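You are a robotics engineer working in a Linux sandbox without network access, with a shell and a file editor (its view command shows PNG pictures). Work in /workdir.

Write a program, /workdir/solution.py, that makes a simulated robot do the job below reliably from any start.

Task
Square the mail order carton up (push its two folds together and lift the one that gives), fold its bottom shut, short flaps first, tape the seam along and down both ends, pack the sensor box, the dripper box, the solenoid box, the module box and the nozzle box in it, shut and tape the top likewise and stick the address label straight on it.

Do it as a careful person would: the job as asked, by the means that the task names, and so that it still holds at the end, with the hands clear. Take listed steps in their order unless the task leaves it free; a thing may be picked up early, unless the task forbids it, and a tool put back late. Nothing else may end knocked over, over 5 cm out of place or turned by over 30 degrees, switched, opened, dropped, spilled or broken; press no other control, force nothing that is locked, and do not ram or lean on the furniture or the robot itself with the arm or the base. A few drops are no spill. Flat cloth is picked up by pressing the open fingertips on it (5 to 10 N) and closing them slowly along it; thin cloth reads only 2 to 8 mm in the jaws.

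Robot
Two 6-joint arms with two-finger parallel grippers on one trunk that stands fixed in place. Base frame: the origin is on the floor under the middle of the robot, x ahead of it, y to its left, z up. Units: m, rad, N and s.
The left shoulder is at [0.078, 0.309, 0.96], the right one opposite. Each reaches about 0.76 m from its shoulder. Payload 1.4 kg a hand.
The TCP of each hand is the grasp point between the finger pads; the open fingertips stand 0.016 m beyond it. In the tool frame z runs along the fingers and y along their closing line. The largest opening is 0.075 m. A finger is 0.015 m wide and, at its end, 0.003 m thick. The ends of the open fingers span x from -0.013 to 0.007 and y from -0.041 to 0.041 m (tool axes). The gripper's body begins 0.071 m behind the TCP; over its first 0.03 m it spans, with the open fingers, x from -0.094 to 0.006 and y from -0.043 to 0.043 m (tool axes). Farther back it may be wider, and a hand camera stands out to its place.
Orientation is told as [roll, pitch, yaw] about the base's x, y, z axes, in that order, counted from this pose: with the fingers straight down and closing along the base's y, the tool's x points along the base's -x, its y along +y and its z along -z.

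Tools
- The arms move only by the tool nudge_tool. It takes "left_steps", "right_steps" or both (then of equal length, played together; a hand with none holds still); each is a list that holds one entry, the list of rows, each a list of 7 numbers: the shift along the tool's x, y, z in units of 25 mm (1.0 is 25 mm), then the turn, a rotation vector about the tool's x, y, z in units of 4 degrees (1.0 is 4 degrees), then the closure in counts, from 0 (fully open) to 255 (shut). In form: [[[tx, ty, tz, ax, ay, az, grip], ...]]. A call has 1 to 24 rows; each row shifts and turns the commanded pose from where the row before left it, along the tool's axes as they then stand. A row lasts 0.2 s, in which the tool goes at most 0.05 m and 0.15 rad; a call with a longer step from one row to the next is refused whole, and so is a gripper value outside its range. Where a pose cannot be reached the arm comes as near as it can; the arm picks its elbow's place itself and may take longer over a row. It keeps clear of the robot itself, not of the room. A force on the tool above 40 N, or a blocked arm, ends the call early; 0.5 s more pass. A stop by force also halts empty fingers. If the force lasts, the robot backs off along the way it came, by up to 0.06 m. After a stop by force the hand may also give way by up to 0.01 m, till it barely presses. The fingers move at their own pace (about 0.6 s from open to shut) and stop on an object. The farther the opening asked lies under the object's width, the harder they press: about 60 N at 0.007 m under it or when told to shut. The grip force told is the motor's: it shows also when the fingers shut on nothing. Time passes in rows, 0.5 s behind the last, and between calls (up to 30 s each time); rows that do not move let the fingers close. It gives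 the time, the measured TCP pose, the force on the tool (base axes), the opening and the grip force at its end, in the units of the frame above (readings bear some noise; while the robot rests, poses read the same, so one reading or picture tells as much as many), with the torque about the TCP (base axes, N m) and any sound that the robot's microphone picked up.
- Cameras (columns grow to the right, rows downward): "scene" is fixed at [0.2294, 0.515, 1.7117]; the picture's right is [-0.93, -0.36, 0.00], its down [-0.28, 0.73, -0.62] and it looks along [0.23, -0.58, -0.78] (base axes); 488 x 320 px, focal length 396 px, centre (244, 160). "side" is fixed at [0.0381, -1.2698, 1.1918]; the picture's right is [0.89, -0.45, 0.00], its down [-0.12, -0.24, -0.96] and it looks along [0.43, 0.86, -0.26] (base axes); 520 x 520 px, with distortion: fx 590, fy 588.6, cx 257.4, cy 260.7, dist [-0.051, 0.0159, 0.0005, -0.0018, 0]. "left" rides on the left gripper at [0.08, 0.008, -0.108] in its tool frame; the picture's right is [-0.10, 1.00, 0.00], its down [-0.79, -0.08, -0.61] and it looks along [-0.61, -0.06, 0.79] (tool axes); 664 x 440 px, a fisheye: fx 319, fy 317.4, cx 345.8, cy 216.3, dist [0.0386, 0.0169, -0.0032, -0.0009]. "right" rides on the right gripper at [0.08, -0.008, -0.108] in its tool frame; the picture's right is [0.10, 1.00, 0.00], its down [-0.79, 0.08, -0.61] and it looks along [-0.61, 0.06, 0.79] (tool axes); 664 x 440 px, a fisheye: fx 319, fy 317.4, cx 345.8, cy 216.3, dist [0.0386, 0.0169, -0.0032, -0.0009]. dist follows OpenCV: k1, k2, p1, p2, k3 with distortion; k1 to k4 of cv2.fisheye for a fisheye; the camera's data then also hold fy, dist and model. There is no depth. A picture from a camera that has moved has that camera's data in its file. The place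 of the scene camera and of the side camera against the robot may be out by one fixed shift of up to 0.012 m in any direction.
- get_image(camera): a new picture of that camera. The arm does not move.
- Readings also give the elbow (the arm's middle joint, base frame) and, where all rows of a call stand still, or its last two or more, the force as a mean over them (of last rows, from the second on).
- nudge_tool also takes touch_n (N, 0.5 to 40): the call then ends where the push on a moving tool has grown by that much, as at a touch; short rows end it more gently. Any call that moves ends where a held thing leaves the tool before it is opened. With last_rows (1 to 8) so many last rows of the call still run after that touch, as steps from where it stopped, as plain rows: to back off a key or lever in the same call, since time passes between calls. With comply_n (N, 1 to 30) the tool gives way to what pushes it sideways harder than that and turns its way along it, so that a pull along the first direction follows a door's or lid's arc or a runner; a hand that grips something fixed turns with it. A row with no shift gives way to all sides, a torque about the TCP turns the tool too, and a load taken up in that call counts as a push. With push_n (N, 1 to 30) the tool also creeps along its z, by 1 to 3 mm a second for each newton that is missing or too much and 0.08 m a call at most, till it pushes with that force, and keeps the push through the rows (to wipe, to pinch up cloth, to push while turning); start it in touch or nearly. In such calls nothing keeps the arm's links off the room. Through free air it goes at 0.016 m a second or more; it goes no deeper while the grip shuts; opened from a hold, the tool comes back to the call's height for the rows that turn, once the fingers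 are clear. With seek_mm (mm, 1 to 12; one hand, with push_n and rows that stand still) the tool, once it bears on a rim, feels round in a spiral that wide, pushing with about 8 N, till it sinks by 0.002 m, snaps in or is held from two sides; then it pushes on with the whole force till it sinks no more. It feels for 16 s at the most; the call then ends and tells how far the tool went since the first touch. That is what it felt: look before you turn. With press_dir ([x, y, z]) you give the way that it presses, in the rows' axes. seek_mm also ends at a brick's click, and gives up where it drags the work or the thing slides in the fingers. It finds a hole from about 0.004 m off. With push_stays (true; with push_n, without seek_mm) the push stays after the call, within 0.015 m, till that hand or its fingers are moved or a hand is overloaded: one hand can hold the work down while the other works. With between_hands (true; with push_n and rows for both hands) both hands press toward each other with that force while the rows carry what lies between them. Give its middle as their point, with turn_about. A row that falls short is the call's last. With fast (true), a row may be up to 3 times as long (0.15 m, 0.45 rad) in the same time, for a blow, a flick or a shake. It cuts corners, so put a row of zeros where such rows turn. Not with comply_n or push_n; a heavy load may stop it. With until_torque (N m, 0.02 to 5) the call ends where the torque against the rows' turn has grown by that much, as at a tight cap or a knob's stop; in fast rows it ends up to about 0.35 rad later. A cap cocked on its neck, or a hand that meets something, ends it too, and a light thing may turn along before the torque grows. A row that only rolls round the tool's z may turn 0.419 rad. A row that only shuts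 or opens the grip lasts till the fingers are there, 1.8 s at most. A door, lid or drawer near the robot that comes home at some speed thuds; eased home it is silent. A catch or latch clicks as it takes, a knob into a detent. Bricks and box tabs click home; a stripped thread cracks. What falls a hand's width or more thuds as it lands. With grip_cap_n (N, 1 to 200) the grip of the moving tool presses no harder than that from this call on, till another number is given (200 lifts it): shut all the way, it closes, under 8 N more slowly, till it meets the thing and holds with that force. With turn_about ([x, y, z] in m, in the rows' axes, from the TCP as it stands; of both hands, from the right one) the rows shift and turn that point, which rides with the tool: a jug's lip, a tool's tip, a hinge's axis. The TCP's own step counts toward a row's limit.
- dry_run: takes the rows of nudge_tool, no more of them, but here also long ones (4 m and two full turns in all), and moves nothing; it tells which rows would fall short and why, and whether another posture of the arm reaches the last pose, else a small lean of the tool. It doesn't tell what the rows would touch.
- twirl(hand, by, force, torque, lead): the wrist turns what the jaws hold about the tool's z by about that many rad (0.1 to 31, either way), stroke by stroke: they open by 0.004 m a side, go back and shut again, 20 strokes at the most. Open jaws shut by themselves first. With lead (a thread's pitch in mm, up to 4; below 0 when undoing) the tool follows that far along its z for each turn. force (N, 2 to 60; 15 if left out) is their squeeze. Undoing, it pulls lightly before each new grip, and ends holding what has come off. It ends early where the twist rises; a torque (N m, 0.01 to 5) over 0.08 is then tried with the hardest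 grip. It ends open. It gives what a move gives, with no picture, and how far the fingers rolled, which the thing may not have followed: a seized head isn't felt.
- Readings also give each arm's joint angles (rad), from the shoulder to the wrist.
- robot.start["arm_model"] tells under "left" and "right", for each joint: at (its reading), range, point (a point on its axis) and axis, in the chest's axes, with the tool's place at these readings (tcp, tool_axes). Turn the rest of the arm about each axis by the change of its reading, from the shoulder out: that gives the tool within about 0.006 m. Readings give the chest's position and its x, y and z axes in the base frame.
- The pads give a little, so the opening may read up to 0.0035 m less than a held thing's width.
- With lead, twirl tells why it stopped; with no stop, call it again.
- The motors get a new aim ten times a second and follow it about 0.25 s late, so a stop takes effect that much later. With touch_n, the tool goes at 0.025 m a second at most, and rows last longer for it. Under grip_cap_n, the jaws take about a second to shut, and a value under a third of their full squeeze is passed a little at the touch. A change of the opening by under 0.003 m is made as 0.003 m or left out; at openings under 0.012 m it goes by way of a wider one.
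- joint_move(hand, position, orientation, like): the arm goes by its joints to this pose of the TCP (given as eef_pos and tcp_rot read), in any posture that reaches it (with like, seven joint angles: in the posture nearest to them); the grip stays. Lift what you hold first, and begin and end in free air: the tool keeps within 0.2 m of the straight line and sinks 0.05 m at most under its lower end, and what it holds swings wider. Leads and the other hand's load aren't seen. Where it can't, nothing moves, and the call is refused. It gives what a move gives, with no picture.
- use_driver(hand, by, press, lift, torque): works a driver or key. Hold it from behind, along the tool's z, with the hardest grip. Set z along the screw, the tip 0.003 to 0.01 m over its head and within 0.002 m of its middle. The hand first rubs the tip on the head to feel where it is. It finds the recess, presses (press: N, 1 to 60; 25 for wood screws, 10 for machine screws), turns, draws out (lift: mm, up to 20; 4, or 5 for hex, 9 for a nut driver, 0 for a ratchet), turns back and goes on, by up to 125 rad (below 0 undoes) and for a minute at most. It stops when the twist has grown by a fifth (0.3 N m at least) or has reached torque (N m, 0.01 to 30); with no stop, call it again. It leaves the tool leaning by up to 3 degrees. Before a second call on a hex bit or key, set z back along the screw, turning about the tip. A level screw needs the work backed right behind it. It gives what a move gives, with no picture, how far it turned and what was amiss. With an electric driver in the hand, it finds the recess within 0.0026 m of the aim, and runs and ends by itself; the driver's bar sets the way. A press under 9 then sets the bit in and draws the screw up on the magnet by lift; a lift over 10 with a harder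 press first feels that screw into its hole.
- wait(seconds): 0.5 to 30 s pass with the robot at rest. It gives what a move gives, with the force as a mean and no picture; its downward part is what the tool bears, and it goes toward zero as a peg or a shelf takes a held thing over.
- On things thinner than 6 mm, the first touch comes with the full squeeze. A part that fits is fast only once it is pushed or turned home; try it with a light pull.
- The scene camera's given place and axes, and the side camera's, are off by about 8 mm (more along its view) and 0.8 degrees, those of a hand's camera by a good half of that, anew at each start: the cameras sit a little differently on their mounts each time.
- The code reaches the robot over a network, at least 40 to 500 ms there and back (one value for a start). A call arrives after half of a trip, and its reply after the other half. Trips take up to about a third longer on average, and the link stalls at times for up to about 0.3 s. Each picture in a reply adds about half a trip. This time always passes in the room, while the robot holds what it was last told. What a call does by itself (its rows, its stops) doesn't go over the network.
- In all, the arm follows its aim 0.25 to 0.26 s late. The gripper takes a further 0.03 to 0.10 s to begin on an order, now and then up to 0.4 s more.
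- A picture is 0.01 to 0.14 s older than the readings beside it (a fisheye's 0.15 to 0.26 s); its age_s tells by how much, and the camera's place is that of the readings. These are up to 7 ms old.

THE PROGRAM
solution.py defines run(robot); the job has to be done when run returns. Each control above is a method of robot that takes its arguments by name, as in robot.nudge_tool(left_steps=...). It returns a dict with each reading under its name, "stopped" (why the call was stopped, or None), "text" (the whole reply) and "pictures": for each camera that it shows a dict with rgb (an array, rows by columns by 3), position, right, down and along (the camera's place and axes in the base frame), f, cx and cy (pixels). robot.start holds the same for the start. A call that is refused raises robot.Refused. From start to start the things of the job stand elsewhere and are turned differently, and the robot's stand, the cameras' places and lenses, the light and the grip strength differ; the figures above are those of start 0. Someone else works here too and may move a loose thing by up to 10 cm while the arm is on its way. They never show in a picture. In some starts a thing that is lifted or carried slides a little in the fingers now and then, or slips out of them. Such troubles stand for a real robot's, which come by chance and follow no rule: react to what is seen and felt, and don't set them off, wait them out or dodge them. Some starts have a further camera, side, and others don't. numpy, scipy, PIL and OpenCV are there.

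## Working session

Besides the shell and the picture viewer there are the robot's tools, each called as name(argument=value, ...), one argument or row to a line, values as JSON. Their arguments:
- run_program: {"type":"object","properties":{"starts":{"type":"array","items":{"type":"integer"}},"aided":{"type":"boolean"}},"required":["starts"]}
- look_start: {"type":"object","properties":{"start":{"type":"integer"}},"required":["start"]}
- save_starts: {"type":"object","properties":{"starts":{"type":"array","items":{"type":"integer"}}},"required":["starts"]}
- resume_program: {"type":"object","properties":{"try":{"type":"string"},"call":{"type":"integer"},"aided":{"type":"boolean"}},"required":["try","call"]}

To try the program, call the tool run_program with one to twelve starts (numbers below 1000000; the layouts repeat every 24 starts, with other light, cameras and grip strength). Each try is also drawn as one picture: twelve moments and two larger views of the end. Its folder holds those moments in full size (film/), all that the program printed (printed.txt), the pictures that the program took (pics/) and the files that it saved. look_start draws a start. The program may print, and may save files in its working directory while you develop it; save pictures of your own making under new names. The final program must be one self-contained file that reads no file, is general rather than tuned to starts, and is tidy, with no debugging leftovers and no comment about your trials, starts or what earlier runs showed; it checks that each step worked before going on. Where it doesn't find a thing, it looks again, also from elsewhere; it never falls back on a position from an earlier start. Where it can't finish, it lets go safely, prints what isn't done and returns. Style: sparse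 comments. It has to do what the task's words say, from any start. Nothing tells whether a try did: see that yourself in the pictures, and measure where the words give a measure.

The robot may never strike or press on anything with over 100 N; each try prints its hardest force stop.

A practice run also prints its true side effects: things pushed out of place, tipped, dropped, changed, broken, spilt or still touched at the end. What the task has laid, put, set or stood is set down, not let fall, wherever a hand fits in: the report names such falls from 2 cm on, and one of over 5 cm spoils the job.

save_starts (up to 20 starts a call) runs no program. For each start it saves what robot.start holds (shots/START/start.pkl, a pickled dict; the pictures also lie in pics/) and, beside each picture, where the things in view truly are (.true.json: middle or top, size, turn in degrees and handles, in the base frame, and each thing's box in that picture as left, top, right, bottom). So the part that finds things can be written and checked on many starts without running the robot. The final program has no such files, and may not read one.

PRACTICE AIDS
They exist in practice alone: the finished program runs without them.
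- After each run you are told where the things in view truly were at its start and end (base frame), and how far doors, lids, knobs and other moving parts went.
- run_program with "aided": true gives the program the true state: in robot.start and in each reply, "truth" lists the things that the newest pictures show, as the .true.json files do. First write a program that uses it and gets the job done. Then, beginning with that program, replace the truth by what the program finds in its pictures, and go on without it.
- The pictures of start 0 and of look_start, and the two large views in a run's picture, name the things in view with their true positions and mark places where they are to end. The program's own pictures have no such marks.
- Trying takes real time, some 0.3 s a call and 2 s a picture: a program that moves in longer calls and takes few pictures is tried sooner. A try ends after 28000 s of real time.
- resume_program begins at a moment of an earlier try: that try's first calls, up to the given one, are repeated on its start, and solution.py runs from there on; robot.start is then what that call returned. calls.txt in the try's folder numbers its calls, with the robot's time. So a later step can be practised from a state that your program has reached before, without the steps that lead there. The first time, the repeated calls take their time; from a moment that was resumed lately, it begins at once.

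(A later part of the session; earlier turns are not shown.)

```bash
        self.jaws({arm: 0}, grip_cap_n=14)
        arm.held = self.box_balls(name, grasp)
        self.follow({arm: pose(0.045 * EZ) @ T}, 0.08)
        print('took', name, arm.gap, arm.force)  #dev
''','''        self.refine(arm, within=0.003)
        off = self.glance(arm, name)
        T = off @ T
        self.follow({arm: [pose(0.04 * EZ) @ T, T]}, 0.06)
        self.jaws({arm: 0}, grip_cap_n=14)
        print('took', name, arm.gap, arm.force)  #dev
        if arm.gap < 0.02:
            raise Failed("the fingers have missed the %s box" % name)
        if arm.gap > 2 * self.things[name][1][int(abs(grasp[1, 1]) > 0.5)] + 0.002:
            grasp = inv(self.things[name][0]) @ T
        arm.holds, arm.held, self.grasp = name, self.box_balls(name, grasp), grasp
        self.follow({arm: pose(0.045 * EZ) @ T}, 0.08)
''')
s=sub(s,'''        return pose([*M[:2, 3], FLOOR + self.things[name][1][2]], rz(yaw)) @ pose(SLOTS[name])
''','''        along, row, under = SLOTS[name]
        high = FLOOR + self.things[name][1][2] + (2 * self.things[under][1][2] if under else 0)
        return pose([*M[:2, 3], high], rz(yaw)) @ pose([along, row, 0])
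''')
s=sub(s,"self.rim - 0.04","self.rims[1] - 0.04")
a=s.index("        if arm.gap > 2 * half[int(abs(grasp[1, 1])"); b=s.index("    def packing_grasp(")
s=s[:a]+'''        self.set_down(arm)

    def set_down(self, arm):
        name, grasp = arm.holds, self.grasp
        spots, worth = self.free_spots(name)
        score = self.rate_grasps(arm, name, spots @ grasp)
        spot = spots[np.argmax(score + worth - 9 * (score < 0))]
        print('   to', spot[:2, 3])  #dev
        self.reach(arm, pose(0.04 * EZ) @ spot @ grasp)
        self.refine(arm, within=0.004)
        self.aid_note('carry', arm)  #dev
        self.follow({arm: pose(-0.002 * EZ) @ spot @ grasp}, 0.05)
        self.jaws({arm: 0.075})
        arm.release()
        self.things[name] = spot, self.things[name][1]
        self.follow({arm: pose(0.05 * EZ) @ arm.goal}, 0.1)
        self.seek(name, self.shoot(arm, "scene"))

'''+s[b:]
s=sub(s,'''        for _ in range(3):
            for name in sorted(SLOTS, key=lambda name: -self.things[name][0][1, 3]):
                if self.in_the_way(name):
                    try:
                        self.restage(name)
                    except Failed as e:
                        print('   ', e)  #dev
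''','''        for _ in range(3):
            for name in sorted(SLOTS, key=lambda name: -self.things[name][0][1, 3]):
                if self.in_the_way(name):
                    self.restage(name)
        self.cleared = True
''')
s=sub(s,'''        if score < -0.3:
            raise Failed("no hand can take the %s box" % name)
        self.take_box(arm, name, taken, grasp)
        self.set_down(arm)
''','''        if score > -0.3:
            self.take_box(arm, name, taken, grasp)
            self.set_down(arm)
''')
s=sub(s,"slot @ pose(-np.array(SLOTS[name]))","slot @ pose([-SLOTS[name][0], -SLOTS[name][1], 0])")
a=s.index("    def pack_box(self"); b=s.index("    def label_spot(")
s=s[:a]+'''    def pack_box(self, name):
        L = self.left
        P, grasp, score = self.packing_grasp(name, self.carton)
        print('pack', name, score.round(2))  #dev
        if score < -0.1:
            return self.restage(name)
        way = self.slot_way(name, grasp)
        self.take_box(L, name, P, grasp)
        self.clear_of(L, way)
        self.reach(L, way[0])
        self.confirm(L)
        self.follow({L: way[1:-1]}, 0.08)
        self.refine(L, within=0.002)
        self.aid_note('carry', L)  #dev
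        self.follow({L: pose(-0.002 * EZ) @ way[-1]}, 0.04)
        errs(self)  #dev
        if (L.T - way[-1])[2, 3] > 0.008:
            self.follow({L: way[-2::-1]}, 0.1)
            raise Failed("the %s box doesn't go down into its place" % name)
        self.jaws({L: L.gap + 0.009})
        L.release()
        self.packed[name] = True
        self.follow({L: way[-2::-1]}, 0.1)
        self.aid_note('packed', L)  #dev

'''+s[b:]
s=sub(s,'''        L, P = self.left, self.label
''','''        L = self.left
        self.seek("feeder")
        P = self.things["feeder"][0]
''')
s=sub(s,'''        feeder = (P @ pose([0.026, 0, -0.0375]), np.array([0.059, 0.06, 0.0375]))
''','''        feeder = P @ FEEDER[0], FEEDER[1]
''')
s=sub(s,"        self.refine(L, within=0.002)\n        self.follow({L: pick[k, 1]}, 0.05)","        self.refine(L, within=0.002)\n        self.aid_note('label near', L)  #dev\n        self.follow({L: pick[k, 1]}, 0.05)")
s=sub(s,"        self.grasp = grasp[k]\n","        self.grasp, L.holds = grasp[k], \"label\"\n        self.aid_note('label held', L)  #dev\n")
s=sub(s,"        self.reach(L, way[0])\n        self.follow({L: way[1]}, 0.06)\n        self.refine(L)\n        L.held = None","        self.reach(L, way[0])\n        self.confirm(L)\n        self.follow({L: way[1]}, 0.06)\n        self.refine(L)\n        L.held = None")
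s=sub(s,"grips={L: 0.014})\n","grips={L: 0.014})\n        L.release()\n        self.labelled = True\n")
s=sub(s,"        self.lift_off(R)\n        self.lift_off(L)\n","        self.lift_off(R)\n        self.lift_off(L)\n        self.see_carton()\n")
s=sub(s,'''        if np.all(np.array(apart(S, goal)) < [0.012, 0.06]):
            return
''','')
s=sub(s,'''        self.refine(arm, within=0.004)
        self.follow({arm: way[1]}, 0.08)
        self.jaws({arm: 0}, grip_cap_n=60)
''','''        self.refine(arm, within=0.004)
        self.confirm(arm)
        self.follow({arm: way[1]}, 0.08)
        self.pinch(arm, 60)
''')
s=sub(s,"        self.jaws({arm: 0.05})\n","        self.jaws({arm: 0.05})\n        arm.release()\n")
import re
s=re.sub(r"self\.see_carton\('\w+'\)","self.see_carton()",s)
s+='''
    def back_off(self, arm):
        """Draws a hand a little away from what it touches."""
        arm.push, arm.point, arm.goal = None, TIP * EZ, arm.T
        if arm.holds == "carton":
            self.jaws({arm: 0.03}, grip_cap_n=200)
            arm.release()
        elif arm.holds in (*BOXES, "gun") and arm.gap < 0.008:
            arm.release()
        elif not arm.holds and arm.grip > 250 and arm.gap > 0.008:
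            self.jaws({arm: 0.075})
        if self.clearance(arm, arm.q, self.everything()) < 0.012:
            ways = unit(grid((-1, 0, 1), (-1, 0, 1), (0.01, 1, 3)).T - 0.5 * arm.T[:3, 2])
            options = pose(ways[:, None] * np.array([0.015, 0.03, 0.05])[:, None]) @ arm.T
            q, margin = arm.solve(options)
            room = np.minimum(self.clearance(arm, q, self.everything()), 0.03)
            self.follow({arm: options[np.argmax(room.sum(1) + 0.3 * np.minimum(margin.min(1), 0))]}, 0.06)
        if not arm.synced:
            self.sync(arm)

    def recover(self):
        """Takes the hands off the work and finds everything anew."""
        for arm in self.arms:
            self.back_off(arm)
        if not self.unknown:
            for arm in self.arms:
                if arm.holds:
                    self.park(arm)
            self.see_carton()
            for name in ("gun", *BOXES):
                if name not in (*self.packed, self.left.holds, self.right.holds):
                    self.seek(name, self.shoot(*self.arms, "scene"))
        self.unsure = False

    def stands_at(self, place, slack=1):
        return np.all(np.array(apart(self.foot_frame(), pose([*place[:2], TABLE], rz(place[2])))) < slack * np.array([0.015, 0.08]))

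    def opening_step(self):
        c = self.carton
        if not self.cleared:
            return "make room", self.clear_work_zone
        if c.shear < 20 * D2R and any(plan := self.flat_plan()):
            return "push the flat carton into reach", self.place_flat, *plan
        if not c.stands and c.shear < 70 * D2R:
            return "square the carton up", self.square
        return "stand the carton up", self.stand_up, 0, 28 * D2R, (0.455, -0.12)

    def closing_step(self, end):
        flaps, name = self.carton.flaps[end] / D2R, ("bottom", "top")[end]
        place = TAPING if end or flaps[1::2].min() > 78 or flaps[::2].max() > 15 else SHORT_FLAPS
        if self.long_flaps_shut and flaps[::2].min() > 38:
            return "tape the " + name, self.tape
        if not self.stands_at(place, 1 + 2 * (flaps.max() > 15 and (end or place is SHORT_FLAPS))) and flaps[::2].max() < 15:
            return "slide the carton to close the " + name, self.slide_carton, place
        if flaps[::2].max() < 15 and flaps[1::2].min() < 78:
            for wall in (1, 3):
                if flaps[wall] < 15:
                    return "bend a short %s flap" % name, self.break_crease, wall
            return "fold the short %s flaps" % name, (self.shut_short_flaps, self.latch_short_flaps)[end]
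        for wall in (0, 2):
            if flaps[wall] < 15:
                return "bend a long %s flap" % name, self.break_crease, wall
        return "fold the long %s flaps" % name, self.shut_long_flaps

    def next_step(self):
        """What is to be done now, going by the state of things: words, a method and its arguments."""
        c = self.carton
        if self.unsure:
            return "look things over", self.recover
        if not self.calibrated:
            return "find the flat carton", self.calibrate
        if self.unknown:
            return "find the things on the table", self.survey
        for arm in self.arms:
            if arm.holds == "gun":
                return "lay the tape gun down", self.put_gun, self.gun_spot
            if arm.holds in BOXES:
                return "set the %s box down" % arm.holds, self.set_down, arm
        if self.gun_spot is None:
            return "turn the tape gun round", self.stage_gun
        if self.taped == 0:
            return self.closing_step(0) if c.stands else self.opening_step()
        if self.taped == 1:
            if not c.stands:
                return "stand the carton on its bottom", self.stand_up, 1, PACKING[2] - math.pi / 2, PACKING[:2]
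            if not c.upper:
                return ("tip the carton over", self.lay_down) if self.stands_at(TIPPING, 2) else ("slide the carton round", self.herd, TIPPING)
            for name in SLOTS:
                if name not in self.packed:
                    if not self.stands_at(PACKING, 1 + bool(self.packed)):
                        return "slide the carton to pack it", self.slide_carton, PACKING
                    return "pack the %s box" % name, self.pack_box, name
            return self.closing_step(1)
        if not self.gun_home:
            return "put the tape gun back", self.return_gun
        if not self.labelled:
            return ("stick the label on", self.stick_label) if self.left.holds else ("take the label", self.take_label)
        return None

    def work(self):
        tries = collections.Counter()
        while step := self.next_step():
            words, method, *arguments = step
            tries[words] += 1
            if tries[words] > (30 if self.unsure else 6):
                print("Gave up trying to", words)
                break
            self.aid_step(words)  #dev
            try:
                method(*arguments)
            except Failed as error:
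                print("Couldn't %s: %s" % (words, error))
                self.unsure = True
        for arm in self.arms:
            self.back_off(arm)
            self.park(arm)
'''
open('src/job.py','w').write(s)
s=open('src/base.py').read(); s=s.replace("import itertools\n","import collections\nimport itertools\n"); open('src/base.py','w').write(s)
E
cat > src/aid.py <<'E'


def truth_carton(seen, guess, G):
    c = guess.but(); got = set()
    for n, t in seen.items():
        w = n.split()
        if w[0] != 'carton' or 'now' not in t: continue
        if w[2] == 'wall': c.shear = (180 - t['now'] if w[1] == 'back' else t['now']) * D2R
        else: c.flaps[int(w[2] == 'top'), WALLS.index(w[1])] = t['now'] * D2R; got.add((int(w[2] == 'top'), WALLS.index(w[1])))
    idx, P = ([0], [seen['carton']['centre']]) if 'carton' in seen else ([], [])
    for n, t in seen.items():
        w = n.split()
        if w[0] == 'carton' and 'now' in t:
            idx.append(WALLS.index(w[1]) + {'wall': 0, 'bottom': 4, 'top': 8}[w[2]]); P.append(t['centre'])
    if len(idx) < 4: return None
    loc = c.but(T=np.eye(4)).plates()[0][idx, :3, 3]; P = np.array(P)
    R = Rot.align_vectors(P - P.mean(0), loc - loc.mean(0))[0].as_matrix()
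    c.T = G @ pose(P.mean(0) - R @ loc.mean(0), R); c.got = got
    return c
def level(c):
    """the true carton, set level on its nearest face; and its tilt"""
    R = c.T[:3, :3]; k = np.argmax(np.abs(R[2])); v = R[:, k] * np.sign(R[2, k]); a = np.cross(v, EZ); tilt = math.asin(norm(a))
    if tilt > 0.15: return c, tilt
    M = pose(c.middle[:3, 3]); d = c.but(T=M @ pose(np.zeros(3), rotv(a)) @ inv(M) @ c.T)
    low = min(P[2, 3] - np.abs(P[2, :3]) @ half for P, half in d.boxes())
    if not d.stands: low = min(P[2, 3] - np.abs(P[2, :3]) @ half for P, half in d.boxes()[:4])
    return d.but(T=pose((TABLE - low) * EZ) @ d.T), tilt
def carton_error(c, t):
    d = (c.middle - t.middle)[:3, 3] * 1e3; a = logr(c.T[:3, :3] @ t.T[:3, :3].T) / D2R
    return norm(d[:2]), norm(a), (c.shear - t.shear) / D2R, ((c.flaps - t.flaps)[t.upper] / D2R).round().astype(int)
def say(c):
    m = c.middle; k = 1 if c.stands else 0
    return '%s %.3f %.3f yaw %.0f sh %.0f fl %s %s' % (('lies', 'up%d' % c.upper)[c.stands], *m[:2, 3], wrap(math.atan2(m[1, k], m[0, k]) / D2R, 180), c.shear / D2R, *(c.flaps / D2R).round().astype(int))
NAMES = {'gun': 'red tape gun', 'feeder': 'address label', **{n: n + ' box' for n in BOXES}}
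class Aided:
    """compares with the true state, and puts it in place of finds that are far off"""
    override = True
    def aid_frame(self):
        t = truth_carton(self.link.truth, self.carton, np.eye(4))
        self.G = self.carton.T @ inv(level(t)[0].T) if t else np.eye(4)
    def aid_step(self, words):
        self.tag = words; save(self, str(self.link.n)); print('[%d %.0fs] == %s' % (self.link.n, self.link.t, words))
    def aid_carton(self, c, share, how):
        if not self.link.aided:
            print('  [%d] %s %.2f %s' % (self.link.n, how, share, say(c))); return c, share
        t = truth_carton(self.link.fresh, self.carton, self.G)
        if t is None or (how == 'see' and t.stands and len({g for g in t.got if g[0] == t.upper}) < 4):
            self.link.get_image(camera='side' if 'side' in self.link.start['pictures'] else 'scene'); t = truth_carton(self.link.fresh, self.carton, self.G)
        if t is None: print('  no truth'); return c, share
        t, tilt = level(t); e = carton_error(c, t)
        bad = e[0] > 5 or e[1] > 2.5 or abs(e[2]) > 4 or share < 0.65 or (how == 'see' and t.stands and np.abs(e[3]).max() > 8)
        print('  [%d] %s %s%s | share %.2f err %.0f mm %.1f deg sh %.0f %s%s' % (self.link.n, how, say(t), ' TILT %.0f' % (tilt / D2R) * (tilt > 0.04), share, *e, ' BAD' * bool(bad)))
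        with open('finds.pkl', 'ab') as f: pickle.dump((self.link.n, how, (t.T, t.shear, t.flaps), (c.T, c.shear, c.flaps), share), f)
        return (t.but(), 1.0) if bad and self.override else (c, share)
    def aid_thing(self, name, T, half, share, old=None):
        t = self.link.fresh.get(NAMES.get(name)) or (old is None and self.link.truth.get(NAMES.get(name)))
        if not t: print('  [%d] %s %.2f %s' % (self.link.n, name, share, T[:2, 3])); return T, half, share
        Q = self.G @ pose(t['centre'], rz((t['yaw'] + 90 * (name == 'feeder')) * D2R))
        if name in BOXES and Q[:3, 0] @ (T if old is None else old)[:3, 0] < 0: Q = Q @ pose(np.zeros(3), rz(math.pi))
        d, a = apart(T, Q); bad = d > 0.009 or a > 0.12 or share < 0.45
        print('  [%d] %s %s %s | share %.2f err %.0f mm %.0f deg%s%s' % (self.link.n, 'seek' if old is None else 'glance', name, Q[:3, 3], share, d * 1e3, a / D2R, ' BAD' * bool(bad), '' if old is None else ' moved %.0f' % (apart(Q, old)[0] * 1e3)))
        return (Q, self.things[name][1], 1.0) if bad and self.override and old is not None else (T, half, share)
    def aid_note(self, tag, *arms):
        if not self.link.aided: return
        keep, self.tag = self.tag, tag; self.shoot(*arms, 'scene'); self.tag = keep
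        t = truth_carton(self.link.fresh, self.carton, self.G); out = say(t) if t and not arms else ''
        for arm in self.arms:
            h = self.link.fresh.get(NAMES.get({'label': 'feeder'}.get(arm.holds, arm.holds)))
            if h: out += ' %s off %s' % (arm.holds, (1e3 * (apply(inv(arm.T), apply(self.G, h['centre'])) - (inv(self.grasp)[:3, 3] if arm.holds != 'label' else 0))).round())
        if tag == 'packed': out = ' '.join('%s %s' % (n[:3], (1e3 * apply(inv(self.slot(n, self.carton)), apply(self.G, h['centre']))).round()) for n in self.packed if (h := self.link.fresh.get(NAMES[n])))
        print('  [%d] %s %s' % (self.link.n, tag, out))
    def aid_tape(self):
        if not self.link.aided: return
        keep, self.tag = self.tag, 'tape ends'; S = self.seam_frame()
        for arm in self.arms:
            target = apply(S, [arm.side * 0.125, 0, -0.02]); options = self.viewpoints(arm, target, (0.18, 0.24, 0.3), (20, 30, 40, 50, 60), range(-90, 91, 30))[0]
            out = unit((options @ arm.mount)[:, :3, 3] - target) @ S[:3, 0] * arm.side
            try: self.reach(arm, options[self.choose(arm, options[:, None], self.everything(), cost=-2 * out)], hold=2)
            except Failed: pass
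        self.shoot(*self.arms, 'scene'); self.tag = keep
E
python3 - <<'E'
s=open('/workdir/src/dev.py').read()
a=s.index('class Link:'); b=s.index('def pack(d):')
s=s[:a]+'''import builtins
def print(*a):
    with open('log.txt', 'a') as f: builtins.print(*a, file=f)
class Link:
    def __init__(self, robot, n=0):
        self.robot, self.n, self.start, self.Refused = robot, n, robot.start, robot.Refused
        self.truth, self.fresh, self.t = {}, {}, 0; self.aided = 'truth' in robot.start
        self.note(robot.start)
    def note(self, r):
        for t in r.get('truth', []) or []:
            self.truth[t['name'].replace('mail order ', '')] = self.fresh[t['name'].replace('mail order ', '')] = t
    def __getattr__(self, name):
        def call(**kw):
            r = getattr(self.robot, name)(**kw)
            self.n += 1; self.last = r; self.t = r.get('time_s', self.t)
            if name == 'get_image': self.note(r)
            else: self.fresh = {}
            for line in r['text'].split('\\n'):
                if 'heard' in line or 'sound' in line: print('      [%d] %s' % (self.n, line))
            return r
        return call

def save(b, name):
    d = {k: v for k, v in b.__dict__.items() if k not in ('link', 'last_fit')}
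    pickle.dump((b.link.n, pack(d), b.link.truth), open('ck_%s.pkl' % name, 'wb'))
'''+s[b:]
a=s.index('def load('); b=s.index('def pics(')
s=s[:a]+'''def load(robot, run, start, name):
    n, d, truth = pickle.load(open('/workdir/runs/%03d_start%d/ck_%s.pkl' % (run, start, name), 'rb'))
    b = Job.__new__(Job); b.__dict__.update(unpack(pickle.loads(d), {}))
    b.link = Link(robot, n); b.link.truth = {**truth, **b.link.truth}
    return b
def guarded(b):
    import traceback
    try: b.work()
    except Exception: print(traceback.format_exc())
    print('END t %.0f cpu %.0f taped %d packed %d gun %d label %d' % (b.link.t, time.process_time(), b.taped, len(b.packed), b.gun_home, b.labelled))
'''+s[b:]
a=s.index('def gunshot('); b=s.index('def peek(')
s=s[:a]+s[b:]
s=s.replace("goals={a.hand:a.goal for a in b.arms})","goals={a.hand:a.goal for a in b.arms},tools={a.hand:a.T for a in b.arms},things=dict(b.things),holds=[a.holds for a in b.arms],grasp=getattr(b,'grasp',None),gaps=[a.gap for a in b.arms])")
open('/workdir/src/dev.py','w').write(s)
E
cat > exp24.py <<'E'

def run(robot):
    guarded(Job(Link(robot)))
E
./mk.sh exp24.py
cat > tmp/fake.py <<'E'
# offline stand-in: ideal arms, things are where the program believes
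import sys,json,glob,os; sys.path.insert(0,'/workdir/tmp')
from vis import *
import solution
class Fake:
    class Refused(Exception): pass
    def __init__(self,s=0):
        self.start=pickle.load(open(f'/workdir/shots/{s}/start.pkl','rb')); self.start.pop('truth',None)
        self.q={h:joints_of(h,self.start[h+'_joint angles']) for h in SIDE}; self.gap={h:0.075 for h in SIDE}; self.t=0; self.stop=0
    def reply(self):
        r={'stopped':None,'text':'','time_s':self.t}
        for h,q in self.q.items():
            s=-SIDE[h]; r[h+'_joint angles']=[s*q[0],q[1],0,q[2]+math.pi/2,q[3]+math.pi/2,s*q[4]+math.pi/2,s*q[5]]
            r[h+'_finger_gap']=self.gap[h]; r[h+'_contact_force']=[0,0,0]
        return r
    def joint_move(self,**k): return self.reply()
    def wait(self,**k): return self.reply()
    def nudge_tool(self,**k):
        for h in SIDE:
            if h+'_steps' in k:
                T=fk(h,self.q[h])
                for r in k[h+'_steps'][0]: T=T@pose(np.array(r[:3])*0.025,rotv(np.array(r[3:6])*4*D2R)); self.gap[h]=max(0.075*(1-r[6]/255),self.stop if r[6]==255 and (k.get('grip_cap_n') or self.gap[h]==self.stop) else 0)
                self.q[h]=ik(h,T)[0]; n=len(k[h+'_steps'][0])
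        self.t+=0.2*n+0.9
        return self.reply()
class Ideal(Job):
    def setup(b,s):
        os.chdir('/workdir'); T=truth(s); sh=list(start_shots(s).values()); os.makedirs(f'/workdir/tmp/fk{s}',exist_ok=True); os.chdir(f'/workdir/tmp/fk{s}'); open('log.txt','w')
        b.carton=Carton(true_carton(T)); b.calibrated=True; b.unknown=[]
        for a in b.arms: a.leads=0*a.leads; b.sync(a)
        for n,v in BOXES.items():
            t=T.get(n+' box'); b.things[n]=(pose(t['centre'],rz(t['yaw']*D2R)),np.array(v[1])/2) if t else find_box(sh,n,*AREAS[n])[:2]
        t=T['address label']; b.things['feeder']=pose(t['centre'],rz((t['yaw']+90)*D2R)),np.zeros(3)
        b.things['gun']=find_gun(sh,*AREAS['gun'])[:2]; P,h,share=find_board(sh,*AREAS['board'])
        b.things['board']=(P if share>0.4 else pose([0.8,-0.3,TABLE])),h
        b.edge=find_edge(sh,grid((0,),np.linspace(-0.75,0.3,40),(TABLE,)).T,EX,np.arange(0.15,0.5,0.01)); r=-find_edge(sh,grid(np.linspace(0.4,0.75,20),(0,),(TABLE,)).T,-EY,np.arange(-0.8,-0.25,0.01)); b.rims=r-1.4,r
        solution.print('edge',b.edge,r,'gun',b.things['gun'][0][:2,3],'board',P[:2,3],share)
    def shoot(b,*c): return [None]
    def seek(b,name,shots=()): pass
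    def glance(b,arm,name): b.link.robot.stop=0.02 if name=='gun' else 2*b.things[name][1][1]; return np.eye(4)
    def pinch(b,arm,f): b.link.robot.stop=0; super().pinch(arm,f)
    def take_label(b): b.link.robot.stop=0; super().take_label()
    def confirm(b,*a): pass
    def see_carton(b,*arms): b.look(b.carton.middle[:3,3]+0.04*EZ*b.carton.stands,0.38,arms)
    def aid_step(b,words): solution.print('[%d %.0fs] == %s'%(b.link.n,b.link.t,words))
    def roll(b,S,along,up,tilt,push=(0,0),speed=0.04):
        b.follow({b.right:b.rolling(S,along,up,tilt)},speed); end=LONG/2+CARD
        return along+0.02*(0.003<up<0.01 and along<-end),up-0.02*(along>end+0.005)
    def aid_tape(b): pass
solution.LEADS[:]=0; solution.STIFF[:]=1e9
if __name__=='__main__':
    for s in map(int,sys.argv[1:]):
        b=Ideal(Link(Fake(s))); b.setup(s); guarded(b); L=open('log.txt').read().split('\n')
        builtins.print(s,L[-2],*[l for l in L if l.startswith(("Couldn","Gave",'  File')) or 'Error' in l][:6],sep='\n   ',flush=True)
E
time python3 tmp/fake.py 0; cut -c1-150 tmp/fk0/log.txt
```

```text
0
   END t 1217 cpu 22 taped 2 packed 5 gun 1 label 1
edge 0.3425000000000002 0.3874999999999997 gun [ 0.566 -0.592] board [ 0.87  -0.306] 0.2863202545068929
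[2 0s] == turn the tape gun round
stage 0.5000000000000002 -0.6199999999999999 20.0 29.999999999999996 0.8704164108917287 [0.34  0.312 0.267 0.286 0.318 0.271 0.14  0.132 0.131]
gun gap 0.02
[11 19s] == make room
restage solenoid left 1.0 [-22.   0.]
took solenoid 0.045 [0 0 0]
   to [0.613 0.325]
restage dripper left 1.0 [0. 0.]
took dripper 0.048 [0 0 0]
   to [0.488 0.325]
restage nozzle right 0.86 [0. 0.]
took nozzle 0.04 [0 0 0]
   to [0.538 0.125]
restage sensor right 0.38 [0. 0.]
took sensor 0.05 [0 0 0]
   to [0.388 0.275]
[43 89s] == push the flat carton into reach
flat [ 0.53  -0.195] 0.0 0.02 -8.0
[50 114s] == square the carton up
   tight lifting the fold right 0.45 0.24
ramp 67.19300816322895 29.999999999999996 50.0 119.99999999999999
[72 169s] == stand the carton up
[82 196s] == slide the carton to close the bottom
slide right 0.8952802448803402
[90 210s] == bend a short bottom flap
crease 1 right 1.0 45.0
[100 229s] == bend a short bottom flap
crease 3 right 1.0 55.0
[111 259s] == fold the short bottom flaps
[124 288s] == slide the carton to close the bottom
slide left 0.634030925714542
[132 304s] == bend a long bottom flap
crease 0 left 0.32 65.0
[144 335s] == bend a long bottom flap
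crease 2 right 1.0 65.0
[157 373s] == fold the long bottom flaps
[167 394s] == tape the bottom
gun gap 0.02
hold 1.0 0.035 [-0.891  0.587 -0.147 -1.295 -0.208 -0.191]
hold 1.0 0.035 [-0.539  0.734 -0.132 -1.69   0.76   0.343]
[221 537s] == slide the carton round
wall left -1.0 -29.999999999999996 40.0 0.007250074631505621
wall right -1.0 0.0 29.999999999999996 0.016176914536239723
[231 566s] == tip the carton over
ramp [38.791 38.353 38.791 41.656 48.208 51.997]
[241 601s] == stand the carton on its bottom
[252 631s] == pack the module box
pack module 1.0
   tight reaching into the carton left 0.18
took module 0.042 [0 0 0]
      l err mm [-1. -1.  1.] deg [ 0. -0. -0.] F [0 0 0] gap 0.042
      r err mm [ 0.  1. -0.] deg [0. 0. 0.] F [0 0 0] gap 0.0
[262 663s] == pack the nozzle box
pack nozzle 1.0
   tight reaching into the carton left -0.12
took nozzle 0.04 [0 0 0]
      l err mm [-1. -1.  1.] deg [ 0. -0. -0.] F [0 0 0] gap 0.04
      r err mm [ 0.  1. -0.] deg [0. 0. 0.] F [0 0 0] gap 0.0
[271 688s] == pack the sensor box
pack sensor 1.0
took sensor 0.05 [0 0 0]
      l err mm [1. 1. 0.] deg [0. 0. 0.] F [0 0 0] gap 0.05
      r err mm [ 0.  1. -0.] deg [0. 0. 0.] F [0 0 0] gap 0.0
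[281 716s] == pack the dripper box
pack dripper 1.0
took dripper 0.048 [0 0 0]
      l err mm [1. 1. 0.] deg [0. 0. 0.] F [0 0 0] gap 0.048
      r err mm [ 0.  1. -0.] deg [0. 0. 0.] F [0 0 0] gap 0.0
[290 742s] == pack the solenoid box
pack solenoid 1.0
   tight reaching into the carton left 0.19
took solenoid 0.045 [0 0 0]
      l err mm [-1. -1.  0.] deg [ 0.  0. -0.] F [0 0 0] gap 0.045
      r err mm [ 0.  1. -0.] deg [0. 0. 0.] F [0 0 0] gap 0.0
[299 766s] == slide the carton to close the top
slide right 0.9650934149601134
[308 792s] == bend a short top flap
crease 1 right 1.0 45.0
[319 822s] == bend a short top flap
crease 3 right 1.0 45.0
[330 851s] == fold the short top flaps
crease 0 left 1.0 45.0
[353 895s] == bend a long top flap
crease 2 right 0.72 55.0
[366 935s] == fold the long top flaps
[377 958s] == tape the top
gun gap 0.02
hold 1.0 0.027 [-0.885  0.736 -0.152 -1.265 -0.168 -0.219]
hold 1.0 0.034 [-0.561  1.008 -0.465 -1.332  0.631 -0.262]
[432 1105s] == put the tape gun back
gun gap 0.02
[442 1128s] == take the label
label 1.0 -10.0 14.999999999999998 1.0
[449 1143s] == stick the label on
   tight pressing the label right -0.25
hold 0.9 0.037 [-0.493  0.985 -0.179 -1.871  0.801 -0.411]
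END t 1217 cpu 22 taped 2 packed 5 gun 1 label 1
real	0m21.600s
user	0m21.178s
sys	0m0.501s
```

```bash
cd /workdir; (OMP_NUM_THREADS=1 python3 tmp/fake.py $(seq 1 12) > tmp/fa.txt 2>&1 &  OMP_NUM_THREADS=1 python3 tmp/fake.py $(seq 13 23) > tmp/fb.txt 2>&1; wait); cat tmp/fa.txt tmp/fb.txt | tr '\n' ' ' | sed 's/ \([0-9]*\)    END/\n\1 END/g' | cut -c1-330
```

```text
1    END t 1181 cpu 21 taped 2 packed 5 gun 1 label 1
2 END t 1195 cpu 41 taped 2 packed 5 gun 1 label 1
3 END t 1161 cpu 61 taped 2 packed 5 gun 1 label 1
4 END t 1221 cpu 82 taped 2 packed 5 gun 1 label 1
5 END t 32 cpu 84 taped 0 packed 0 gun 0 label 0    Couldn't turn the tape gun round: the right arm has no posture for turning the tape gun    Couldn't turn the tape gun round: the right arm has no posture for turning the tape gun    Couldn't turn the tape gun round: the right arm has no posture for turning the tape gun    Could
6 END t 1195 cpu 105 taped 2 packed 5 gun 1 label 1
7 END t 1180 cpu 126 taped 2 packed 5 gun 1 label 1
8 END t 1239 cpu 147 taped 2 packed 5 gun 1 label 1
9 END t 1187 cpu 166 taped 2 packed 5 gun 1 label 1
10 END t 30 cpu 168 taped 0 packed 0 gun 0 label 0    Couldn't turn the tape gun round: the right arm has no posture for turning the tape gun    Couldn't turn the tape gun round: the right arm has no posture for turning the tape gun    Couldn't turn the tape gun round: the right arm has no posture for turning the tape gun    Cou
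11 END t 1197 cpu 186 taped 2 packed 5 gun 1 label 1
12 END t 1207 cpu 204 taped 2 packed 5 gun 1 label 1
13 END t 29 cpu 3 taped 0 packed 0 gun 0 label 0    Couldn't turn the tape gun round: the right arm has no posture for turning the tape gun    Couldn't turn the tape gun round: the right arm has no posture for turning the tape gun    Couldn't turn the tape gun round: the right arm has no posture for turning the tape gun    Could
14 END t 1212 cpu 24 taped 2 packed 5 gun 1 label 1
15 END t 1220 cpu 45 taped 2 packed 5 gun 1 label 1
16 END t 748 cpu 60 taped 1 packed 4 gun 0 label 0    Couldn't pack the solenoid box: the left arm has no posture for reaching into the carton    Couldn't pack the solenoid box: the left arm has no posture for reaching into the carton    Couldn't pack the solenoid box: the left arm has no posture for reaching into the carton    
17 END t 1173 cpu 80 taped 2 packed 5 gun 1 label 1
18 END t 1167 cpu 99 taped 2 packed 5 gun 1 label 1
19 END t 1162 cpu 120 taped 2 packed 5 gun 1 label 1
20 END t 1168 cpu 139 taped 2 packed 5 gun 1 label 1
21 END t 31 cpu 141 taped 0 packed 0 gun 0 label 0    Couldn't turn the tape gun round: the right arm has no posture for turning the tape gun    Couldn't turn the tape gun round: the right arm has no posture for turning the tape gun    Couldn't turn the tape gun round: the right arm has no posture for turning the tape gun    Cou
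22 END t 1211 cpu 161 taped 2 packed 5 gun 1 label 1
23 END t 1223 cpu 180 taped 2 packed 5 gun 1 label 1 
```

```bash
cd /workdir && ls && wc -l src/*.py && cat exp24.py && cat mk.sh
```

```text
exp1.py
exp10.py
exp11.py
exp12.py
exp13.py
exp14.py
exp15.py
exp16.py
exp17.py
exp18.py
exp19.py
exp2.py
exp20.py
exp21.py
exp22.py
exp23.py
exp24.py
exp3.py
exp4.py
exp5.py
exp6.py
exp7.py
exp8.py
exp9.py
last.sh
mk.sh
mont.py
pics
runs
shots
solution.py
src
start0
tmp
    80 src/aid.py
   367 src/arm.py
    92 src/base.py
    52 src/cam.py
    80 src/carton.py
    78 src/dev.py
   280 src/eyes.py
   971 src/job.py
    68 src/kin.py
   318 src/see.py
  2386 total

def run(robot):
    guarded(Job(Link(robot)))
#!/bin/bash
cd /workdir; cat src/base.py src/kin.py src/cam.py src/carton.py src/see.py src/arm.py src/eyes.py src/aid.py src/job.py src/dev.py $1 > solution.py; python3 -c "import solution"
```

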